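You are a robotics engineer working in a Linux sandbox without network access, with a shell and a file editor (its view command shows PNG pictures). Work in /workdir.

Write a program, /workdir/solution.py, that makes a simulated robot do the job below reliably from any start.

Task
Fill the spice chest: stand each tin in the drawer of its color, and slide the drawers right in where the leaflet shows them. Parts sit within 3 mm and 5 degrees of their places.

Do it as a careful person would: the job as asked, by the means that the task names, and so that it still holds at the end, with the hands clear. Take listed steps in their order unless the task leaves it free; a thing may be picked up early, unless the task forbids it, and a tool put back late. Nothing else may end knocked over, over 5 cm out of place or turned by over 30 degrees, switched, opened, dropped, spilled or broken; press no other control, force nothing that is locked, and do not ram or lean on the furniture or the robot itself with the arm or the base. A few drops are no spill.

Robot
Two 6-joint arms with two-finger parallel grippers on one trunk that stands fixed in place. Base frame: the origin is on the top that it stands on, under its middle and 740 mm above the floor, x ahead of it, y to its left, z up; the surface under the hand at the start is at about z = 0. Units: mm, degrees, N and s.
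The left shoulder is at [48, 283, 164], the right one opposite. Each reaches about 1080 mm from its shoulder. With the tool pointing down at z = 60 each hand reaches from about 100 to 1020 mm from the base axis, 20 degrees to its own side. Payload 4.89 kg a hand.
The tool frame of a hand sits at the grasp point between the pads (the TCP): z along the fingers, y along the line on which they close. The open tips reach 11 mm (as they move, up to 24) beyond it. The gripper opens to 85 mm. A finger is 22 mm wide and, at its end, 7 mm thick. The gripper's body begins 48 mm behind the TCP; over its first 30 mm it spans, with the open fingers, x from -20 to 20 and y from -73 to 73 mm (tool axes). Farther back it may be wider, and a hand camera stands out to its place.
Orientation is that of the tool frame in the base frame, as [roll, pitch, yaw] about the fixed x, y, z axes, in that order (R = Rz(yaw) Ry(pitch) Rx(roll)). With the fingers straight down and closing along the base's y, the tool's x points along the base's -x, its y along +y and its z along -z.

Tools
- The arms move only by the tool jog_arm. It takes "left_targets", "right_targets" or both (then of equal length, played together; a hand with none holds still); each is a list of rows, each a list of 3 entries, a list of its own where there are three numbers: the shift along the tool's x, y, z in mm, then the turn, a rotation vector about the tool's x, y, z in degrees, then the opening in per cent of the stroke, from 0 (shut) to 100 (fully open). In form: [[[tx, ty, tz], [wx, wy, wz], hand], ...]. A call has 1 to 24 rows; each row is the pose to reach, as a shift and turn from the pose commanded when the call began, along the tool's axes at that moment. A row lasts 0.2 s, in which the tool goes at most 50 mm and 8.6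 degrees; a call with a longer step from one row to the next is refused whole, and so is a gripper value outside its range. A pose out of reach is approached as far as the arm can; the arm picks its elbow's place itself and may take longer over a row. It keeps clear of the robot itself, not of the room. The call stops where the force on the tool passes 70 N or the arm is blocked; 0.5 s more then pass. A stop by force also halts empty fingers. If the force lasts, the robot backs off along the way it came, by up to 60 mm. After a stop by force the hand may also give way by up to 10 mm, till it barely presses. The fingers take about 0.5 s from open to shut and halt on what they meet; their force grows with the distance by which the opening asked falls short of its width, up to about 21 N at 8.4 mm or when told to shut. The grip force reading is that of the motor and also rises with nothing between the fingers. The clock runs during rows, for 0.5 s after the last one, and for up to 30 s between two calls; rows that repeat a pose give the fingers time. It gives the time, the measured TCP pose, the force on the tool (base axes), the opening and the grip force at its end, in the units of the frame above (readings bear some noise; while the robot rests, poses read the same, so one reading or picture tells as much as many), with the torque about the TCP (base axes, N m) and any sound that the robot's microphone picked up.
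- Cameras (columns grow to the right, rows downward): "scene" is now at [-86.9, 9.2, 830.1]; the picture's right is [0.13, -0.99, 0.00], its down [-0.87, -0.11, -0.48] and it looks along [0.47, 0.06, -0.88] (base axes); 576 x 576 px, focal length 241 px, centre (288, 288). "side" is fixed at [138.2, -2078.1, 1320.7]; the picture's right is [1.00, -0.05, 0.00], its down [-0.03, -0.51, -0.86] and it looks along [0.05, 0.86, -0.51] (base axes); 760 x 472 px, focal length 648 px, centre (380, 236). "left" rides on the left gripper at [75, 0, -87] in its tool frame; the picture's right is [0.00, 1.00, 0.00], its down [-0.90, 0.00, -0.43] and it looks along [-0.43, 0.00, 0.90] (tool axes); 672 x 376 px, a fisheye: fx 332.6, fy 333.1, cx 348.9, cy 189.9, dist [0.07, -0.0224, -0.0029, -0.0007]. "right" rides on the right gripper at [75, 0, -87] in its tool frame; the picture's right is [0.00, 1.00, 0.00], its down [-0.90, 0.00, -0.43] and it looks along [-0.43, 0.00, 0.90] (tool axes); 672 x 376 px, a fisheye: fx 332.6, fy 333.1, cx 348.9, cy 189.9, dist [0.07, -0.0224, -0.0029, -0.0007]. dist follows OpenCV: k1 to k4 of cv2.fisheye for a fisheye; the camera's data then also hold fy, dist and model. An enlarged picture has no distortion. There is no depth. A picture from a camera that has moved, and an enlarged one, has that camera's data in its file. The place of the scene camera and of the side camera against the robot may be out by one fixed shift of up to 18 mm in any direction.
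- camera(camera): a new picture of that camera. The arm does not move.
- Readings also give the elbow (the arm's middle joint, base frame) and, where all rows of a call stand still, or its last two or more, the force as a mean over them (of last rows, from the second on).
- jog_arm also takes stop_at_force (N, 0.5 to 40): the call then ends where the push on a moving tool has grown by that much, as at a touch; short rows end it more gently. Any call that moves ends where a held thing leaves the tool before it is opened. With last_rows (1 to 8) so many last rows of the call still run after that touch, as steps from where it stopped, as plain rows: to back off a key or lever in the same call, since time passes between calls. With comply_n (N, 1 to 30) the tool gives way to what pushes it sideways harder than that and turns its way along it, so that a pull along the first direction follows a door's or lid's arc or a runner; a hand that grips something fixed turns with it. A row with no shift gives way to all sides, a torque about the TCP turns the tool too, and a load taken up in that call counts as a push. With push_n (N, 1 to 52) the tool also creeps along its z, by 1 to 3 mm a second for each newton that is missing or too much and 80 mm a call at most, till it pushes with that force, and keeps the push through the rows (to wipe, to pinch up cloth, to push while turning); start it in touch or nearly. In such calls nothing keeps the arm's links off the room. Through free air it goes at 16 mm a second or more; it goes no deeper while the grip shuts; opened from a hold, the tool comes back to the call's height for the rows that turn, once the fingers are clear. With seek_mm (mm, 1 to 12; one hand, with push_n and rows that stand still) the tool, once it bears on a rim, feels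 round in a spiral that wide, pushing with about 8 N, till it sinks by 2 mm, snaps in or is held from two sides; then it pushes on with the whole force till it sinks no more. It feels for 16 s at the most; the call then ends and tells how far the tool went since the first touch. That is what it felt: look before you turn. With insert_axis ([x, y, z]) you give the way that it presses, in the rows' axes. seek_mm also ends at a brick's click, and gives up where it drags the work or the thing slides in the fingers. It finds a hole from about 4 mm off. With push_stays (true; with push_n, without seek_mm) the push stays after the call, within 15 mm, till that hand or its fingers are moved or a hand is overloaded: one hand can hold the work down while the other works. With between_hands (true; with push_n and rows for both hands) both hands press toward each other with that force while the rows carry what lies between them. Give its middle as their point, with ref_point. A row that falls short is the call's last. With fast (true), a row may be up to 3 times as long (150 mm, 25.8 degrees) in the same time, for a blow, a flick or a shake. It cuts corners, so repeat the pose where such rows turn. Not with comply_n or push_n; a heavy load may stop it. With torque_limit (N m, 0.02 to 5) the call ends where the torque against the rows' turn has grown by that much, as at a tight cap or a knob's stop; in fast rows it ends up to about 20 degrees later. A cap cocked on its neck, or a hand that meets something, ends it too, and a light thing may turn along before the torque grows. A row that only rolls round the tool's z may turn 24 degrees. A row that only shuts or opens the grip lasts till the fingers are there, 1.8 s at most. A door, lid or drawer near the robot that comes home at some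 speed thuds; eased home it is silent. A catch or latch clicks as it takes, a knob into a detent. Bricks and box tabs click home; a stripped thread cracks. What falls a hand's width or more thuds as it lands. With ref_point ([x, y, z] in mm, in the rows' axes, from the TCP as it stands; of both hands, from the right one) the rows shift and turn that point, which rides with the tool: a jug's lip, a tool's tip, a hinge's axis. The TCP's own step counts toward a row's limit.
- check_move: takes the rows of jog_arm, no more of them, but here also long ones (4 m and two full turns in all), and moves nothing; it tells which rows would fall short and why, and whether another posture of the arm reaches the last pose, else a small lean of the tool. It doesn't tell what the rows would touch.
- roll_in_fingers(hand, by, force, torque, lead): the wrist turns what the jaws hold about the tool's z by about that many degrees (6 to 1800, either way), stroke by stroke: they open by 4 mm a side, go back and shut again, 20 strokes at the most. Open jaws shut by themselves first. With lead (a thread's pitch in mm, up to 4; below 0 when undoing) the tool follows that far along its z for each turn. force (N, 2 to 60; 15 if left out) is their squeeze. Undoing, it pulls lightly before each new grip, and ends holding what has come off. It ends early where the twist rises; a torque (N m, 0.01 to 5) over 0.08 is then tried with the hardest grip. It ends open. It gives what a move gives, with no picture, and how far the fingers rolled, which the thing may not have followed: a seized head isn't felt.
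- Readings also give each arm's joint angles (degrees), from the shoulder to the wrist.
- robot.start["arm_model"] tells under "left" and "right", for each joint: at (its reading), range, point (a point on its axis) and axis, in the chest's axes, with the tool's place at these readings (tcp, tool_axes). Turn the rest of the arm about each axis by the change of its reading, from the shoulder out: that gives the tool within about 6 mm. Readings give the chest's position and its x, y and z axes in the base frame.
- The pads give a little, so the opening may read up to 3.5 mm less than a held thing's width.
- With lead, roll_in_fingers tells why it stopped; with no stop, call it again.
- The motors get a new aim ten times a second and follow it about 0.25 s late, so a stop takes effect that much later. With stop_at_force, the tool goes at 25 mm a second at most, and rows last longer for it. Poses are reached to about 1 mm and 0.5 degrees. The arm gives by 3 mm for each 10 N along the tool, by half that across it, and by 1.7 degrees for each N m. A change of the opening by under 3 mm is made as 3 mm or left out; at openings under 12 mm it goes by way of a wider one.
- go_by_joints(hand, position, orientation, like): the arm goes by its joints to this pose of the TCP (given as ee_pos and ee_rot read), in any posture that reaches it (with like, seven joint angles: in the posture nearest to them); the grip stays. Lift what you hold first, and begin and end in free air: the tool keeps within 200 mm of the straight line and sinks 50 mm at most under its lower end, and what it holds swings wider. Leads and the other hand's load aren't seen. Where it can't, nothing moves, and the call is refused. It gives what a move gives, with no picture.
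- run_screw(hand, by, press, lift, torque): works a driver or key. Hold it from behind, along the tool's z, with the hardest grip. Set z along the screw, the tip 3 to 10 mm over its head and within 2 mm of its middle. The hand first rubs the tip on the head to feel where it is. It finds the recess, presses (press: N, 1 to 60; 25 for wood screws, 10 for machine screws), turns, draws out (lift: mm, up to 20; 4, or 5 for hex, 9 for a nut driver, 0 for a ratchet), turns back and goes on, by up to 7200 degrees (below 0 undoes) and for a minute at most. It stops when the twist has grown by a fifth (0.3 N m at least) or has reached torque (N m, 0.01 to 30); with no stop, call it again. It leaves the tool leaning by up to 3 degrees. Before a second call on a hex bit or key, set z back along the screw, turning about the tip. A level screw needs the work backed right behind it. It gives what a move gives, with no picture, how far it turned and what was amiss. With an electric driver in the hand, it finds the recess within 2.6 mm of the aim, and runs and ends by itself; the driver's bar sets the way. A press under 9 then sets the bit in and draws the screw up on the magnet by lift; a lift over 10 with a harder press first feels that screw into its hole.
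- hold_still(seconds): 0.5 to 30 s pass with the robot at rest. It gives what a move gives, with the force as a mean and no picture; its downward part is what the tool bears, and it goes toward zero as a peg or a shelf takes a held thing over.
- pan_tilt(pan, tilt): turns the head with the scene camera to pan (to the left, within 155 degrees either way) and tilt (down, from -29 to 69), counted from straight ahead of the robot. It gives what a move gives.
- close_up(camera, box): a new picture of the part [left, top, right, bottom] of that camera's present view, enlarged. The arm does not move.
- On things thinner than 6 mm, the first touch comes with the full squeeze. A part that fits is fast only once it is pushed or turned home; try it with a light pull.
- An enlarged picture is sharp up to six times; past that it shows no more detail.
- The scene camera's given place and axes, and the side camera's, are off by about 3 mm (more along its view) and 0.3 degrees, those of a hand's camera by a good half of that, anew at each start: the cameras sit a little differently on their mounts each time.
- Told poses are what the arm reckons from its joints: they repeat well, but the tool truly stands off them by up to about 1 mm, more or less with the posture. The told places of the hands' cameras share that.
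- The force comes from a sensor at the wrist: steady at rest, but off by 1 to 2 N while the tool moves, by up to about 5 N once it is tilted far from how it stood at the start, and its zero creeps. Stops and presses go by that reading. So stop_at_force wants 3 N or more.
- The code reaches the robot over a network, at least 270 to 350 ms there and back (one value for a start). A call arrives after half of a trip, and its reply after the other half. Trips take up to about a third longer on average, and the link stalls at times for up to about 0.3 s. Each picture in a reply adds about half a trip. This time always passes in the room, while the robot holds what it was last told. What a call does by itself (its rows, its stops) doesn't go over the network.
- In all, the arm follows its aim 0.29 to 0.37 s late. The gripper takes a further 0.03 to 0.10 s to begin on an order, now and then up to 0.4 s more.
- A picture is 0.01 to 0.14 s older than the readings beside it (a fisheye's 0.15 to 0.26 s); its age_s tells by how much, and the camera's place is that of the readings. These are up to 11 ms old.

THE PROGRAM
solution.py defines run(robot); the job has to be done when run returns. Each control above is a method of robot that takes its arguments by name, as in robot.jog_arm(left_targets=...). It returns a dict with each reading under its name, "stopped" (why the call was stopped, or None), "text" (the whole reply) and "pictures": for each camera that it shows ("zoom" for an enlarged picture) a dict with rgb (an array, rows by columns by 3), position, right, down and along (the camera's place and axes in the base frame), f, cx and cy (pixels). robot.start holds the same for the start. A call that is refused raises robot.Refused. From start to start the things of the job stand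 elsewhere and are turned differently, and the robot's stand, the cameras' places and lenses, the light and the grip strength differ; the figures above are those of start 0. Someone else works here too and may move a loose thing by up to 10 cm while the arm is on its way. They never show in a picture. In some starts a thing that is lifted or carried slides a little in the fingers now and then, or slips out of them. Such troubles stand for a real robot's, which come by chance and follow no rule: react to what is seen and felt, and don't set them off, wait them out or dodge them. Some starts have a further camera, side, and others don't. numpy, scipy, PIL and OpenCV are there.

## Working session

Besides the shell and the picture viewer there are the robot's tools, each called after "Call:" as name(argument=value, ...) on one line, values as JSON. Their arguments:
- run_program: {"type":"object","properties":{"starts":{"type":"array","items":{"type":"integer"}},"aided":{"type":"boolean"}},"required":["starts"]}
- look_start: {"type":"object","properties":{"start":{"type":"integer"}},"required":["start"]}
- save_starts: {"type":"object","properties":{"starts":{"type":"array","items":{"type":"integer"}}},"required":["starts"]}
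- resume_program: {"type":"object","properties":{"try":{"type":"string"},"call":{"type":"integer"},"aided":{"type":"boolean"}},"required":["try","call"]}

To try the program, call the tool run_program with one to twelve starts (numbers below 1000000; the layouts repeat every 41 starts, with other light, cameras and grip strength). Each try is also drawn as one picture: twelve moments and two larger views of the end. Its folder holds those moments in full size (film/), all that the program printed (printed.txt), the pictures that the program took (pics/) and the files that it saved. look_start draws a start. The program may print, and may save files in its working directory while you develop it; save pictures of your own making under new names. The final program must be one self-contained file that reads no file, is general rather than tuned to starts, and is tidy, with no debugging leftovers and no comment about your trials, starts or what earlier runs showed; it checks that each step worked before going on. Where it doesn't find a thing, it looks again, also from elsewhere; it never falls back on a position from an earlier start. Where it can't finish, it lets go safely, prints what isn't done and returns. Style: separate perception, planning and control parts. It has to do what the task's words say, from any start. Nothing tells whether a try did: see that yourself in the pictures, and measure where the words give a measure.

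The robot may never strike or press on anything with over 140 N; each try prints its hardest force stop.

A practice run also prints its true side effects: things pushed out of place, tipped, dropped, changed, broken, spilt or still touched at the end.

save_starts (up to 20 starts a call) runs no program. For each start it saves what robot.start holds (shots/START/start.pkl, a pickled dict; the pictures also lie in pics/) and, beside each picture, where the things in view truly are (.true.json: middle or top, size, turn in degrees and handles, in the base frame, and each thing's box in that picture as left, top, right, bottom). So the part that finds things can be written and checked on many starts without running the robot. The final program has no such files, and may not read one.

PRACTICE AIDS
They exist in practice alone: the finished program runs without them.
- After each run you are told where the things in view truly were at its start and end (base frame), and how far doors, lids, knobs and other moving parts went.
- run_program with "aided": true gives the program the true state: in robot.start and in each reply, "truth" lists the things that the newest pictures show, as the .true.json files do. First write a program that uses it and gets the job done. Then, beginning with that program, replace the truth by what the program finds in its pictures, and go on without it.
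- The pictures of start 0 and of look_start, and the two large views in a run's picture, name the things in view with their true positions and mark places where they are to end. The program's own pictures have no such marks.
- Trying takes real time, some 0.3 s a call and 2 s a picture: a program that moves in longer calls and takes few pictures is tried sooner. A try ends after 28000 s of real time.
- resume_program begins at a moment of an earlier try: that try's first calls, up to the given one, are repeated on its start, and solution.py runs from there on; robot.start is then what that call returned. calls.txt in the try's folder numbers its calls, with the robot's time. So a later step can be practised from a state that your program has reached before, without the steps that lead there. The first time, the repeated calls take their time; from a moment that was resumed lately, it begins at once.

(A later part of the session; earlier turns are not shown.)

```bash
cd /workdir && cat build.sh && wc -l src/*.py && ls runs | tail -20
```

```text
#!/bin/bash
cd /workdir; cat src/*.py > solution.py
[ "$1" = final ] || cat dev/hook.py >> solution.py
python3 -c "import ast;ast.parse(open('solution.py').read())" && wc -l solution.py
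    17 src/00_head.py
   139 src/10_geometry.py
   227 src/20_models.py
   337 src/30_views.py
   437 src/35_finding.py
   165 src/40_routes.py
   428 src/50_moves.py
    87 src/60_control.py
   379 src/70_job.py
  2216 total
017_start23
017_start24
017_start26
017_start27
017_start28
017_start29
017_start8
018_start20
020_start20
020_start28
020_start30
020_start32
020_start33
020_start34
020_start36
020_start37
020_start38
020_start39
020_start40
020_start5017
```

```bash
cd /workdir && cat src/00_head.py src/10_geometry.py src/20_models.py
```

```text
"""Fill the spice chest: each tin into the drawer of its colour, each drawer into its bay.

The file has five parts: geometry, models, perception, planning and control; the job
itself is put together from them at the end. Units are mm, degrees and N. A pose is a
4 x 4 matrix in the robot's base frame.
"""
import contextlib
import copy
import functools
import itertools
from dataclasses import dataclass, field

import cv2
import numpy as np
from numpy.lib.stride_tricks import sliding_window_view
from scipy.spatial.transform import Rotation


# ======================================================================================
# Geometry
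# ======================================================================================

X, Y, Z = np.eye(3)


def unit(v):
    return v / (np.sqrt(dot(v, v))[..., None] + 1e-12)


def dot(a, b):
    return np.einsum("...i,...i->...", a, b)


def turn(vector):
    """Rotation matrix of a rotation vector in degrees."""
    return Rotation.from_rotvec(np.asarray(vector, float), degrees=True).as_matrix()


def turn_vector(rot):
    return Rotation.from_matrix(rot).as_rotvec(degrees=True)


def frame(rot=None, pos=(0, 0, 0)):
    pose = np.eye(4)
    pose[:3, 3] = pos
    if rot is not None:
        pose[:3, :3] = rot
    return pose


def inverse(pose):
    return frame(pose[:3, :3].T, -pose[:3, :3].T @ pose[:3, 3])


def apply(pose, points):
    return np.asarray(points, float) @ pose[:3, :3].T + pose[:3, 3]


def shifted(pose, offset):
    """The pose moved along the base axes."""
    return frame(pose[:3, :3], pose[:3, 3] + offset)


def slid(pose, offset):
    """The pose moved along its own axes."""
    return pose @ frame(pos=offset)


def heading(pose):
    return np.degrees(np.arctan2(pose[1, 0], pose[0, 0]))


def tilt(pose):
    return np.degrees(np.arccos(np.clip(pose[2, 2], -1, 1)))


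def apart(a, b):
    """Distance and angle between two poses."""
    cosine = (np.trace(a[:3, :3].T @ b[:3, :3]) - 1) / 2
    return np.linalg.norm(a[:3, 3] - b[:3, 3]), np.degrees(np.arccos(np.clip(cosine, -1, 1)))


def close(a, b, distance, angle):
    return bool(np.all(np.less(apart(a, b), (distance, angle))))


def least_turn(a, b):
    """The smallest rotation that takes direction a to direction b."""
    axis = np.cross(a, b)
    return turn(unit(axis) * np.degrees(np.arctan2(np.linalg.norm(axis), a @ b)))


def lattice(*axes):
    return np.stack(np.meshgrid(*axes, indexing="ij"), -1).reshape(-1, len(axes)).astype(float)


class Boxes:
    """A set of oriented boxes."""

    def __init__(self, centre, axes, half):
        self.centre, self.axes, self.half = centre, axes, half

    @classmethod
    def spanning(cls, spans):
        """From rows that begin (x0, x1, y0, y1, z0, z1)."""
        ends = np.array([s[:6] for s in spans], float).reshape(-1, 3, 2)
        axes = np.tile(np.eye(3), (len(ends), 1, 1))
        return cls(ends.mean(2), axes, np.abs(ends[..., 1] - ends[..., 0]) / 2)

    @classmethod
    def joined(cls, sets):
        sets = [cls.spanning([])] + list(sets)
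        return cls(*(np.concatenate([getattr(s, name) for s in sets])
                     for name in ("centre", "axes", "half")))

    def at(self, pose):
        return Boxes(apply(pose, self.centre), pose[:3, :3] @ self.axes, self.half)

    def grown(self, margin):
        return Boxes(self.centre, self.axes, self.half + margin)

    def where(self, keep):
        return Boxes(self.centre[keep], self.axes[keep], self.half[keep])

    def _local(self, points):
        """Points in the frame of each box: (points, boxes, 3)."""
        flat = points @ self.axes.transpose(1, 0, 2).reshape(3, -1)
        return flat.reshape(len(points), -1, 3) - np.einsum("bi,bij->bj", self.centre, self.axes)

    def distances(self, points):
        """Signed distance from each point to each box."""
        out = np.abs(self._local(points)) - self.half
        deepest = np.maximum(np.maximum(out[..., 0], out[..., 1]), out[..., 2])
        out = np.maximum(out, 0)
        return np.sqrt(dot(out, out)) + np.minimum(deepest, 0)

    def distance(self, points):
        if not len(self.centre) or not len(points):
            return np.full(len(points), np.inf)
        return self.distances(points).min(1)

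    def sight(self, eye, points):
        """For the rays from the eye through the points: is a box met before the point, or at all?"""
        if not len(self.centre) or not len(points):
            return np.zeros((2, len(points)), bool)
        start = self._local(eye[None])
        way = self._local(points) - start + 1e-9
        a, b = (-self.half - start) / way, (self.half - start) / way
        low, high = np.minimum(a, b), np.maximum(a, b)
        enter = np.maximum(np.maximum(low[..., 0], low[..., 1]), low[..., 2])
        leave = np.minimum(np.minimum(high[..., 0], high[..., 1]), high[..., 2])
        met = (enter < leave) & (leave > 0)
        return (met & (enter < 1)).any(1), met.any(1)


NOTHING = Boxes.spanning([])

# ======================================================================================
# Models: the parts, the leaflet's plan and the robot
# ======================================================================================

class Shape:
    """A rigid thing made of boxes, each given as (x0, x1, y0, y1, z0, z1, edge radius).

    `faces` are flat-sided and give the edges that pictures are matched against; `trim` only
    hides things and takes up room. `hull` is the coarse form that has to be kept clear.
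    """

    def __init__(self, faces, trim=(), hull=None, spacing=3.0):
        self.faces = Boxes.spanning(faces)
        self.trim = Boxes.spanning(trim)
        self.boxes = Boxes.joined([self.faces, self.trim])
        self.hull = Boxes.joined([Boxes.spanning(hull or faces), self.trim])
        self.corners = np.concatenate([c + h * lattice(*[(-1, 1)] * 3)
                                       for c, h in zip(self.hull.centre, self.hull.half)])
        self.low, self.high = self.corners.min(0), self.corners.max(0)
        self.middle = (self.low + self.high) / 2
        self.size = np.linalg.norm(self.high - self.low) / 2
        self.spacing, self.girth = spacing, 1.45 * (self.high - self.low).sum()
        self.skin = np.concatenate([self.corners, self._box_edges(self.hull, 10.0)[0]])
        self._find_edges(np.array([f[6] for f in faces], float), spacing)

    @staticmethod
    def _box_edges(boxes, spacing):
        """Points along all box edges, the two face normals there, and their boxes' numbers."""
        rows = []
        for index, (centre, half) in enumerate(zip(boxes.centre, boxes.half)):
            for axis, sign_a, sign_b in itertools.product(range(3), (-1, 1), (-1, 1)):
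                along, a, b = np.roll(np.eye(3), -axis, 0) * [[1], [sign_a], [sign_b]]
                count = max(1, round(2 * half[axis] / spacing))
                for share in (np.arange(count) + 0.5) / count * 2 - 1:
                    rows.append([*(centre + (a + b + share * along) * half), *a, *b, index])
        rows = np.array(rows)
        return rows[:, :3], rows[:, 3:6], rows[:, 6:9], rows[:, 9].astype(int)

    def _find_edges(self, radii, spacing):
        """Keeps the box edges that are edges of the whole thing, outer or inner."""
        points, a, b, index = self._box_edges(self.faces, spacing)

        def filled(direction):
            return self.boxes.distance(points + 0.2 * direction) < 0

        past_a, past_b, past_both = filled(a - b), filled(b - a), filled(a + b)
        outer = ~(past_a | past_b | past_both)
        inner = past_both & (past_a ^ past_b)
        a = np.where((inner & past_a)[:, None], -a, a)
        b = np.where((inner & past_b)[:, None], -b, b)
        keep = outer | inner
        self.radius = (radii[index] * outer)[keep]
        self.normal_a, self.normal_b, self.outer = a[keep], b[keep], outer[keep]
        self.spine = points[keep] - self.radius[:, None] * (self.normal_a + self.normal_b)
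        self.tangent = np.cross(self.normal_a, self.normal_b)


# All parts have z up and x along the way that the drawers slide in. A tin's origin is the
# middle of its foot, a drawer's the middle of the lower back edge of its front plate, and the
# chest's lies under the middle of the front of its plinth.
TIN_LENGTH, TIN_WIDTH, TIN_HEIGHT = 54.0, 38.0, 44.0
TIN = Shape([(-26.7, 26.7, -18.7, 18.7, 0, 38.4, 2.0), (-27, 27, -19, 19, 38.4, 44, 1.5)],
            hull=[(-27, 27, -19, 19, 0, 44)])

TRAY_LENGTH, TRAY_WIDTH, TRAY_HEIGHT = 65.8, 49.8, 21.8
PLATE_THICKNESS, PLATE_SIZE = 6.8, 57.0
KNOB_REACH, KNOB_HEIGHT = 23.0, 22.0
TIN_SEAT, TIN_PLAY = frame(pos=(31, 0, 4)), np.array([3.5, 1.5, 0])
_PLATE = (-6.8, 0, -28.5, 28.5, 0, 57, 1.0)
_TRAY = [(0, 61.8, 20.9, 24.9, 0, 21.8, 0.4), (0, 61.8, -24.9, -20.9, 0, 21.8, 0.4),
         (61.8, 65.8, -22.2, 22.2, 0, 21.8, 0.4), (0, 61.8, -20.9, 20.9, 0, 4, 0)]
_KNOB = [(-23, -15, -7, 7, 15, 29), (-15, -6.8, -4, 4, 18, 26)]
_TRAY_CORNERS = [(61.8, 63.8, -24.3, 24.3, 0, 21.8)]
DRAWER = Shape([_PLATE] + _TRAY, _KNOB + _TRAY_CORNERS,
               hull=[_PLATE, (0, 65.8, -24.9, 24.9, 0, 21.8)])
FULL_DRAWER = Shape([_PLATE, *_TRAY, (4, 58, -19, 19, 4, 48, 1.5)], _KNOB + _TRAY_CORNERS,
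                    hull=[_PLATE, (0, 65.8, -24.9, 24.9, 0, 21.8), (2, 60, -20, 20, 4, 48)])

BAY_PITCH, POST_WIDTH, BAY_HEIGHT = 63.5, 11.6, 51.3


def _tier(front, floor, bays):
    """The posts and the back wall of one row of bays."""
    middles, half, top = (np.arange(bays + 1) - bays / 2) * BAY_PITCH, POST_WIDTH / 2, floor + BAY_HEIGHT
    return ([(front, 156, y - half, y + half, floor, top, 1.0) for y in middles]
            + [(front + 72, 156, middles[0] + half, middles[-1] - half, floor, top, 0)])


CHEST = Shape([(1, 156, -111.6, 111.6, 0, 28, 1.0), (38.6, 156, -103.6, 103.6, 79.3, 91.2, 1.0),
               (78.6, 156, -72, 72, 142.5, 153, 1.0)] + _tier(39.8, 28, 3) + _tier(79.8, 91.2, 2),
              trim=[(146, 156, -70, 70, 153, 166), (146, 156, -40, 40, 166, 186)], spacing=4.0)
BAYS = {"lower left": (38.6, BAY_PITCH, 28), "lower middle": (38.6, 0, 28),
        "lower right": (38.6, -BAY_PITCH, 28),
        "upper left": (78.6, BAY_PITCH / 2, 91.2), "upper right": (78.6, -BAY_PITCH / 2, 91.2)}

# The leaflet's steps in their order.
LEAFLET = {"red": "lower left", "yellow": "lower middle", "blue": "lower right",
           "green": "upper left", "cream": "upper right"}

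BOARD_THICKNESS = 14.0
BOARD = Shape([(-160, 160, -380, 380, 0, BOARD_THICKNESS, 0.5)], spacing=12.0)

FULL_OPENING, FINGER_WIDTH = 85.0, 22.0


# The two finger pads of a fully open hand, in the tool frame.
PADS = Shape([(-x, x, side * y0, side * y1, z0, z1, 0.1) for side in (-1, 1)
              for x, y0, y1, z0, z1 in ((11, 42.4, 44, -26.3, 7.5), (11.3, 44, 49, -26.3, 7.1),
                                        (6, 42.4, 49, 7.5, 11))], spacing=1.5)


def tip_reach(opening):
    """How far the fingertips reach beyond the tool point; they swing forward as they close."""
    return np.sqrt(57.15 ** 2 - (opening / 2 - 5) ** 2) - 32.3


def string_of_balls(a, b, radius, count):
    """Balls (x, y, z, radius) in a row from a to b; a and b may be arrays of points."""
    centres = np.moveaxis(np.linspace(a, b, count), 0, -2)
    return np.concatenate([centres, np.full(centres.shape[:-1] + (1,), radius)], -1)


def balls_at(poses, balls):
    """Balls that are given in a frame, for each of some poses of that frame."""
    placed = np.tile(balls, (len(poses), 1, 1))
    placed[..., :3] = balls[:, :3] @ poses[:, :3, :3].transpose(0, 2, 1) + poses[:, None, :3, 3]
    return placed


@functools.cache
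def hand_balls(opening):
    """The gripper with its camera as balls in the tool frame."""
    y, tip = opening / 2, tip_reach(opening)
    crank = (49 + 0.12 * opening, -63 - 0.28 * opening)
    finger = [string_of_balls((x, y + 3.3, tip - 3), (x, y + 3.3, tip - 35), 3.4, 7)
              for x in (-8, 0, 8)]
    for side in (-1, 1):
        finger += [string_of_balls((5 * side, y + 9.5, tip - 10), (5 * side, y + 9.5, tip - 40), 3.6, 5),
                   string_of_balls((6 * side, y + 10, tip - 47), (6 * side, y + 24, tip - 51), 8.5, 2),
                   string_of_balls((6 * side, y + 25, tip - 60), (6 * side, crank[0] + 4, crank[1]), 8.5, 3),
                   string_of_balls((13 * side, y + 7.5, tip - 44.5), (13 * side, 13, -77), 6.7, 7)]
    finger = np.concatenate(finger)
    rim = [(26 * np.cos(a), 26 * np.sin(a), -114, 13) for a in np.arange(8) * np.pi / 4]
    return np.concatenate([
        finger, finger * (1, -1, 1, 1), rim,
        string_of_balls((0, -14, -68), (0, 14, -68), 20, 2),
        string_of_balls((0, -24, -88), (0, 24, -88), 20, 3),
        string_of_balls((0, 0, -138), (0, 0, -213), 41, 4),
        string_of_balls((-43, -9, -94), (-43, 9, -94), 14, 2),
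        string_of_balls((-43, -9, -112), (-43, 9, -112), 14, 2),
        [(52, 0, -117, 11), (81, 0, -100, 21)]])


class Arm:
    """Kinematics and bulk of one arm; `side` is 1 for the left one and -1 for the right one."""

    UPPER, FORE, SHOULDER_OFFSET, WRIST_OFFSET, WRIST, TOOL = 425., 392., 138., 134., 100., 242.
    LOW = np.array([-165, -90, 14, -60, 25, -170])
    HIGH = np.array([165, 105, 159, 265, 155, 170])

    def __init__(self, name, side):
        self.name, self.side = name, side
        self.base = np.array([60, 420 * side, 164.0])
        self.column = np.concatenate([
            string_of_balls(self.base - 120 * Z, self.base + 10 * Z, 74, 5),
            [(*self.base[:2], 0, 82)]])

    def _solve(self, poses):
        s, tool_x, tool_z = self.side, poses[:, :3, 0], poses[:, :3, 2]
        centre = poses[:, :3, 3] - self.TOOL * tool_z - self.base
        with np.errstate(invalid="ignore"):
            swing = (np.arctan2(centre[:, 1], centre[:, 0])
                     + s * np.arcsin(self.WRIST_OFFSET / np.hypot(centre[:, 0], centre[:, 1])))
            out = np.stack([np.cos(swing), np.sin(swing), 0 * swing], -1)
            left = np.cross(Z, out)
            link = unit(np.cross(tool_z, left))
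            wrist = centre - self.WRIST * link
            u, v = dot(wrist, out), wrist[:, 2]
            elbow = np.arccos((u * u + v * v - self.UPPER ** 2 - self.FORE ** 2)
                              / (2 * self.UPPER * self.FORE))
        lift = np.arctan2(u, v) - np.arctan2(self.FORE * np.sin(elbow),
                                             self.UPPER + self.FORE * np.cos(elbow))
        joints = np.degrees([-s * swing, lift, elbow,
                             lift + elbow + np.arctan2(link[:, 2], dot(link, out)),
                             np.arccos(np.clip(-s * dot(tool_z, left), -1, 1)),
                             s * np.arctan2(dot(tool_x, np.cross(tool_z, link)), -dot(tool_x, link))])
        knee = self.UPPER * (np.sin(lift)[:, None] * out + np.cos(lift)[:, None] * Z)
        return joints.T, -s * left, self.base + knee, self.base + wrist, self.base + centre

    def joints(self, poses):
        return self._solve(np.reshape(poses, (-1, 4, 4)))[0]

    def reaches(self, poses):
        joints = self.joints(poses)
        return ((joints > self.LOW) & (joints < self.HIGH)).all(1)

    def links(self, poses):
        """Balls for the shoulder with the upper arm, for the forearm and for the wrist."""
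        _, inward, knee, wrist, centre = self._solve(np.reshape(poses, (-1, 4, 4)))
        offset = self.SHOULDER_OFFSET * inward
        upper = [string_of_balls(self.base + 0.4 * offset, self.base + 1.05 * offset, 64, 3),
                 string_of_balls(self.base + offset, knee + offset, 53, 10)]
        fore = [string_of_balls(knee + offset, knee, 62, 3),
                string_of_balls(knee, wrist - 0.92 * offset, 46, 9)]
        hand = [string_of_balls(wrist - offset, wrist + 0.1 * offset, 45, 4),
                string_of_balls(wrist, centre, 45, 3)]
        return [np.concatenate(part, 1) for part in (upper, fore, hand)]

    def balls(self, pose, opening):
        """The whole arm in one posture."""
        parts = [balls_at(pose[None], hand_balls(round(opening))), *self.links(pose)]
        return np.concatenate([self.column] + [part[0] for part in parts])


ARMS = {"left": Arm("left", 1), "right": Arm("right", -1)}

# The mast between the arms, with the head camera on top, and its foot.
MAST = np.concatenate([string_of_balls((0, 0, 100), (-170, 0, 780), 24, 22), [(-110, 0, 850, 80)]])
MAST_FOOT = Boxes.spanning([(-50, 50, -50, 50, 0, 85), (-120, 76, -29, 29, 80, 104)])
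MAST_FOOT_BALLS = np.array([(0, 0, 15, 50), (45, 0, 90, 30)])


def pointing_down(x, y, z, yaw=0.0):
    """Tool pose with the fingers straight down; at yaw 0 the camera is on the robot's side."""
    return frame(turn(yaw * Z) @ np.diag([-1.0, 1, -1]), (x, y, z))
```

```bash
cd /workdir && cat src/30_views.py
```

```text
# ======================================================================================
# Perception: pictures, and fitting a shape to them
# ======================================================================================

def ramp(values, none, full):
    return np.clip((values - none) / (full - none), 0, 1)


@dataclass
class Camera:
    """A hand's camera: its told place on the tool, how far it truly sits from that place (in
    its own axes), and the board's colour as it sees it."""

    mount: np.ndarray
    offset: np.ndarray = field(default_factory=lambda: np.zeros(3))
    board_tone: np.ndarray = None


def told_pose(picture):
    axes = np.array([picture["right"], picture["down"], picture["along"]], float).T
    return frame(Rotation.from_matrix(axes).as_matrix(), picture["position"])


class View:
    """An enlarged picture with the place that it was taken from."""

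    def __init__(self, picture, camera, robot_balls):
        self.camera, self.told = camera, told_pose(picture)
        self.rot, self.tool = self.told[:3, :3], self.told @ inverse(camera.mount)
        self.focal = float(picture["f"])
        self.centre = np.array([picture["cx"], picture["cy"]], float) - 0.5
        self.light = cv2.GaussianBlur(picture["rgb"].astype(np.float32), (0, 0), 0.9) + 10
        self.tone = np.log(self.light)
        self.open = self._open_pixels(robot_balls)
        self._likeness = {}

    @property
    def eye(self):
        return self.told[:3, 3] + self.rot @ self.camera.offset

    def likeness(self, colour):
        """How much each pixel has this colour, from 0 to 1.

        Colours are judged against the board's, which takes out the light and the camera's cast.
        """
        if not self._likeness:
            tone = cv2.GaussianBlur(self.tone, (0, 0), 0.8) - self.camera.board_tone
            red, green, blue = tone.transpose(2, 0, 1)
            warm = 0.62 * (red - green) - 0.78 * (blue - green)
            pink = 0.78 * (red - green) + 0.62 * (blue - green)
            pale = ramp(np.abs(pink), 0.08, 0.04) * ramp(green, -1.3, -0.9)
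            self._likeness = {
                "red": ramp(pink, 0.18, 0.34),
                "yellow": ramp(warm, 0.1, 0.4) * ramp(pink, -0.02, -0.12),
                "blue": ramp(warm, -0.4, -0.58),
                "green": ramp(green - red, 0.1, 0.3) * ramp(pink, -0.08, -0.2) * ramp(warm, -0.55, -0.45),
                "cream": ramp(warm, -0.03, -0.13) * ramp(warm, -0.38, -0.3) * pale,
                "wood": ramp(warm, 0.08, 0.22) * ramp(pink, 0, 0.04) * ramp(pink, 0.26, 0.18),
                "board": ramp(np.abs(warm), 0.16, 0.1) * pale}
        return self._likeness[colour]

    def _open_pixels(self, balls):
        """1 where the robot itself is not in the picture."""
        mask = np.ones(self.tone.shape[:2], np.uint8)
        way = balls[:, :3] - self.eye
        distance = np.linalg.norm(way, axis=1)
        seen = (way @ self.rot[:, 2] > 0.3 * distance) & (distance > 1.5 * balls[:, 3])
        a = unit(np.cross(way[seen], self.rot[:, 1]))
        b = unit(np.cross(way[seen], a))
        angles = np.arange(12)[:, None, None] * np.pi / 6
        rims = balls[seen, :3] + 1.15 * balls[seen, 3:] * (np.cos(angles) * a + np.sin(angles) * b)
        for rim in self.project(rims).transpose(1, 0, 2):
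            cv2.fillConvexPoly(mask, np.clip(rim, -5000, 5000).astype(np.int32), 0)
        mask[:3], mask[-3:], mask[:, :3], mask[:, -3:] = 0, 0, 0, 0
        return mask.astype(np.float32)

    def unmasked(self):
        """The same view, taking the robot as part of the picture."""
        view = copy.copy(self)
        view.open = np.pad(np.ones(np.subtract(self.open.shape, 6), np.float32), 3)
        return view

    def project(self, points):
        local = (points - self.eye) @ self.rot
        return local[..., :2] * (self.focal / np.maximum(local[..., 2:], 1.0)) + self.centre

    def rays(self, pixels):
        flat = (np.asarray(pixels, float) - self.centre) / self.focal
        return np.concatenate([flat, np.ones(flat.shape[:-1] + (1,))], -1) @ self.rot.T

    def pixel_size(self, point):
        return max((point - self.eye) @ self.rot[:, 2], 1.0) / self.focal

    def may_show(self, centre, size):
        half = np.array(self.open.shape[::-1]) / 2
        return np.all(np.abs(self.project(centre) - half) < half + 0.8 * size / self.pixel_size(centre))

    @staticmethod
    def read(image, pixels):
        """Image values at any array of pixel places; 0 outside."""
        count = pixels.size // 2
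        places = np.zeros((count // 1024 + 1, 1024, 2), np.float32)
        places.reshape(-1, 2)[:count] = pixels.reshape(-1, 2)
        values = cv2.remap(image, places, None, cv2.INTER_LINEAR)
        return values.reshape(-1, *image.shape[2:])[:count].reshape(pixels.shape[:-1] + image.shape[2:])

    def at(self, image, points):
        return self.read(image, self.project(points))


def edges_facing(shape, eye):
    """The edge points that the shape turns to an eye, all in the shape's own frame.

    Gives their places, the directions across and along each edge as seen from the eye, and
    which of them lie on the outline.
    """
    sight = unit(eye - shape.spine)
    faces_a, faces_b = dot(shape.normal_a, sight) > 0, dot(shape.normal_b, sight) > 0
    across = np.cross(shape.tangent, sight)
    index = np.flatnonzero(np.where(shape.outer, faces_a | faces_b, faces_a & faces_b)
                           & (dot(across, across) > 0.07))
    corner = shape.normal_a + shape.normal_b
    clear = shape.spine + (shape.radius[:, None] + 0.15) * corner
    index = index[~shape.boxes.sight(eye, clear[index])[0]]
    corner, clear, across = corner[index], clear[index], unit(across[index])
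    across *= np.where(dot(across, corner) < 0, -1, 1)[:, None]
    outline = (faces_a ^ faces_b)[index]
    points = shape.spine[index] + shape.radius[index, None] * np.where(outline[:, None], across, unit(corner))
    outline[outline] = ~shape.boxes.sight(eye, (clear + across)[outline])[1]
    return points, across, shape.tangent[index], outline


def visible_edges(shape, pose, view, screens):
    """Those edge points that the view shows past the robot and the `screens`, in the base frame."""
    points, across, along, outline = edges_facing(shape, apply(inverse(pose), view.eye))
    points, rot = apply(pose, points), pose[:3, :3].T
    keep = view.at(view.open, points) > 0.99
    keep[keep] = ~screens.sight(view.eye, points[keep] + 4 * unit(view.eye - points[keep]))[0]
    return points[keep], across[keep] @ rot, along[keep] @ rot, outline[keep]


def edge_offsets(view, points, across, along, reach, likeness=None):
    """Looks across each edge point, within `reach`, for where the picture has that edge.

    Gives the offsets and how clear the edges are, from 0 to 1. With `likeness`, only edges
    count at which the thing's colour ends.
    """
    pixel = view.pixel_size(points.mean(0))
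    reach = max(reach, 2.5 * pixel)
    step = max(0.6 * pixel, reach / 12)
    count, side = int(np.ceil(reach / step)), max(2, round(2.0 / step))
    offsets = np.arange(-count - side, count + side + 1) * step
    middle = view.project(points)
    pixels = (middle[:, None, None]
              + offsets[:, None, None] * (view.project(points + across) - middle)[:, None, None]
              + np.array([-1.0, 0, 1])[:, None] * (view.project(points + along) - middle)[:, None, None])
    light = view.read(view.light, pixels).mean(2)
    light /= light.mean(1, keepdims=True) + 1
    inner = slice(side, -side)
    change = np.linalg.norm(np.roll(light, -1, 1) - np.roll(light, 1, 1), axis=2)[:, inner]
    free = view.read(view.open, pixels[:, :, 1]) > 0.99
    change *= (np.roll(free, 2, 1) & np.roll(free, -2, 1))[:, inner]
    response = np.sqrt(change)
    if likeness is not None:
        total = np.cumsum(view.read(likeness, pixels).mean(2), 1)
        drop = (2 * total[:, inner] - total[:, :-2 * side] - total[:, 2 * side:]) / side
        response *= np.clip(drop, 0, 1)
    response *= np.exp(-0.5 * (offsets[inner] / reach) ** 2)
    rows = np.arange(len(points))
    best = response.argmax(1)
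    inside = (best > 0) & (best < 2 * count)
    best = np.clip(best, 1, 2 * count - 1)
    before, peak, after = (change[rows, best + k] for k in (-1, 0, 1))
    fine = np.clip(0.5 * (before - after) / np.minimum(before - 2 * peak + after, -1e-6), -1, 1)
    return (best - count + fine) * step, inside * np.clip(response[rows, best] / 0.4, 0, 1) ** 2


@dataclass
class Company:
    """What else is about: boxes that may hide a thing, and those of them that share its colour."""

    screens: Boxes = NOTHING
    kin: Boxes = NOTHING

    def before(self, centre, size, view):
        """The screens that may come between the camera and a ball round the thing."""
        line = np.linspace(centre, view.eye, 14)
        return self.screens.where(self.screens.distances(line).min(0) < size + 20)

    def other_colour(self, view, points, across):
        """Which outline points have another colour beyond them."""
        return ~self.kin.sight(view.eye, points + 3 * across)[1]


FREE = (60, 60, 60, 40, 40, 40)
NO_TURN = (60, 60, 60, 0.002, 0.002, 0.002)
ON_ITS_BASE = (60, 60, 0.002, 0.002, 0.002, 40)
NUDGED = (1, 1, 0.002, 0.002, 0.002, 0.1)
BETWEEN_PADS = (0.6, 0.6, 0.3, 0.15, 0.15, 0.8)
SLIDING = (3, 3, 0.3, 0.15, 0.15, 3)
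ROUGH = (6, 6, 4, 3)


def fit(shape, pose, views, company, colour=None, rough=(), fine=(2.2, 1.6, 1.2, 1.0),
        freedom=FREE, axes=np.eye(3)):
    """Moves the shape until its edges lie on those in the views.

    The `rough` rounds use the outline of the colour alone, the `fine` ones all edges; each
    number is a round's reach. `freedom` tells how far the pose may be off: along the `axes`
    in mm, then about them in degrees.
    """
    centre = apply(pose, shape.middle)
    views = [view for view in views if view.may_show(centre, shape.size)]
    screens = [company.before(centre, shape.size, view) for view in views]
    springs = np.kron(np.eye(2), axes) / (np.array(freedom) * (1, 1, 1, *[np.pi / 180] * 3))
    stiffness = springs @ springs.T
    moved = np.zeros(6)
    for reach, by_colour in [(r, True) for r in rough] + [(r, False) for r in fine]:
        centre, rows = apply(pose, shape.middle), []
        for view, screen in zip(views, screens):
            points, across, along, outline = visible_edges(shape, pose, view, screen)
            if by_colour:
                outline &= company.other_colour(view, points, across)
                points, across, along = points[outline], across[outline], along[outline]
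            if len(points) < 8:
                continue
            offsets, clear = edge_offsets(view, points, across, along, reach,
                                          view.likeness(colour) if by_colour else None)
            doubt = 0.3 + 0.003 * np.linalg.norm(centre - view.eye) + 0.3 * view.pixel_size(centre)
            rows.append(np.column_stack([across, np.cross(points - centre, across), offsets,
                                         clear / doubt ** 2]))
        if not rows:
            continue
        rows = np.concatenate(rows)
        slope, offsets, step = rows[:, :6], rows[:, 6], np.zeros(6)
        for softness in (1.0, 0.5, 0.3, 0.3):
            weight = rows[:, 7] / (1 + ((offsets - slope @ step) / (softness * reach)) ** 2)
            normal = (slope.T * weight) @ slope
            damping = 1e-3 * np.diag(np.diag(normal))
            step = np.linalg.solve(normal + stiffness + damping,
                                   slope.T @ (weight * offsets) - stiffness @ moved)
        moved += step
        rot = turn(np.degrees(step[3:]))
        pose = frame(rot, centre + step[:3] - rot @ centre) @ pose
    return pose


def best_shift(shape, pose, views, company, shifts):
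    """The pose after that one of the shifts which lays the most of its edges on those in the views."""
    centre, votes = apply(pose, shape.middle), np.zeros(len(shifts))
    for view in [view for view in views if view.may_show(centre, shape.size)]:
        points, across, *_ = visible_edges(shape, pose, view, company.before(centre, shape.size, view))
        points, across = points[::2] + shifts[:, None], across[::2] * max(0.6, view.pixel_size(centre))
        change = view.at(view.tone, points + across) - view.at(view.tone, points - across)
        votes += (np.minimum(np.linalg.norm(change, axis=2), 0.4) * view.at(view.open, points)).sum(1)
    return shifted(pose, shifts[votes.argmax()])


def agreement(shape, pose, views, company, colour):
    """How well the views bear out the pose, from 0 to 1, and how much of the thing they show.

    The second figure is about 1 where the best view shows the whole outline.
    """
    centre, total, weights = apply(pose, shape.middle), 0.0, []
    for view in [view for view in views if view.may_show(centre, shape.size)]:
        screens = company.before(centre, shape.size, view)
        points, across, along, outline = visible_edges(shape, pose, view, screens)
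        if outline.sum() < 8:
            continue
        pixel = view.pixel_size(centre)
        offsets, clear = edge_offsets(view, points, across, along, 1.5)
        slack = 0.25 + 0.5 * pixel + shape.size / 200
        on_edge = np.mean(np.sqrt(clear) * np.exp(-0.5 * (offsets / slack) ** 2))
        points, across, likeness = points[outline], across[outline], view.likeness(colour)
        inside, outside = (view.at(likeness, points + s * (1.2 + 1.5 * pixel) * across) for s in (-1, 1))
        stands_out = np.mean(inside - 0.7 * outside * company.other_colour(view, points, across))
        weights.append(outline.sum() * shape.spacing / shape.girth)
        total += weights[-1] * (0.72 * on_edge + 0.28 * stands_out)
    return (total / sum(weights), max(weights)) if weights else (0.0, 0.0)


def lid_vote(pose, views, company):
    """Above 0 if a tin's lettering, on its lid and high on its ends, is where the pose has it."""
    lid = lattice(np.arange(-18, 19), np.arange(-11, 12), [TIN_HEIGHT])
    band = lattice([TIN_LENGTH / 2], np.arange(-13, 14), np.arange(24, 33))
    faces = [(Z, lid, None), (-Z, None, lid * (1, 1, 0))]
    faces += [(s * X, band * (s, 1, 1), band * (s, 1, -1) + TIN_HEIGHT * Z) for s in (-1, 1)]

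    def ink(view, points):
        if points is None:
            return 0.08
        points = apply(pose, points)
        points = points[(view.at(view.open, points) > 0.99) & ~company.screens.sight(view.eye, points)[0]]
        tones = view.at(view.tone, points).mean(1)
        return np.percentile(np.abs(tones - np.median(tones)), 92) if len(points) > 150 else np.nan

    vote = 0.0
    for view, (normal, lettered, blank) in itertools.product(views, faces):
        facing = unit(apply(inverse(pose), view.eye) - TIN.middle) @ normal
        if facing > 0.3:
            vote += facing * np.nan_to_num(np.clip((ink(view, lettered) - ink(view, blank)) / 0.06, -1, 1))
    return vote


def find_eye_offset(views):
    """Where the camera truly sits, in its own axes, from how it sees the open fingers."""
    shifts, offsets = lattice(*[np.arange(-5.6, 5.7, 0.7)] * 2, np.arange(-9, 9.1, 1.5)), []
    for view in map(View.unmasked, views):
        pads = best_shift(PADS, view.tool, [view], Company(), shifts @ view.rot.T)
        pads = fit(PADS, pads, [view], Company(), fine=(1, 0.7, 0.7), freedom=NO_TURN)
        offsets.append((view.tool - pads)[:3, 3] @ view.rot)
    return views[0].camera.offset + np.median(offsets, 0)


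def find_board_tone(views):
    """The board's colour: that of the brighter half of the top in front of the robot."""
    points = lattice(np.arange(180, 460, 8), np.arange(-400, 500, 8), [BOARD_THICKNESS])
    tones = np.concatenate([view.at(view.tone, points)[view.at(view.open, points) > 0.99] for view in views])
    return np.median(tones[tones[:, 1] > np.percentile(tones[:, 1], 55)], 0)


def find_board(views):
    """The board's pose: the rectangle of its size that holds the most of its colour."""
    cell, best = 5.0, (-np.inf, None)
    grid = lattice(np.arange(0, 750, cell), np.arange(-700, 800, cell), [BOARD_THICKNESS])
    for yaw in range(-12, 13, 3):
        points = grid @ turn(yaw * Z).T
        seen = np.array([view.at(view.open, points) for view in views])
        votes = np.array([2 * view.at(view.likeness("board"), points) - 1 for view in views])
        votes = ((votes * seen).sum(0) / np.maximum(seen.sum(0), 1)).reshape(150, -1)
        size = tuple(int(side / cell) + 1 for side in (BOARD.high - BOARD.low)[1::-1])
        sums = cv2.boxFilter(votes + 0.3, -1, size, borderType=cv2.BORDER_CONSTANT).ravel()
        if sums.max() > best[0]:
            best = (sums.max(), frame(turn(yaw * Z), points[sums.argmax()] * (1, 1, 0)))
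    return fit(BOARD, best[1], views, Company(), "board", rough=(20, 20, 10, 5, 3), fine=(),
               freedom=ON_ITS_BASE)
```

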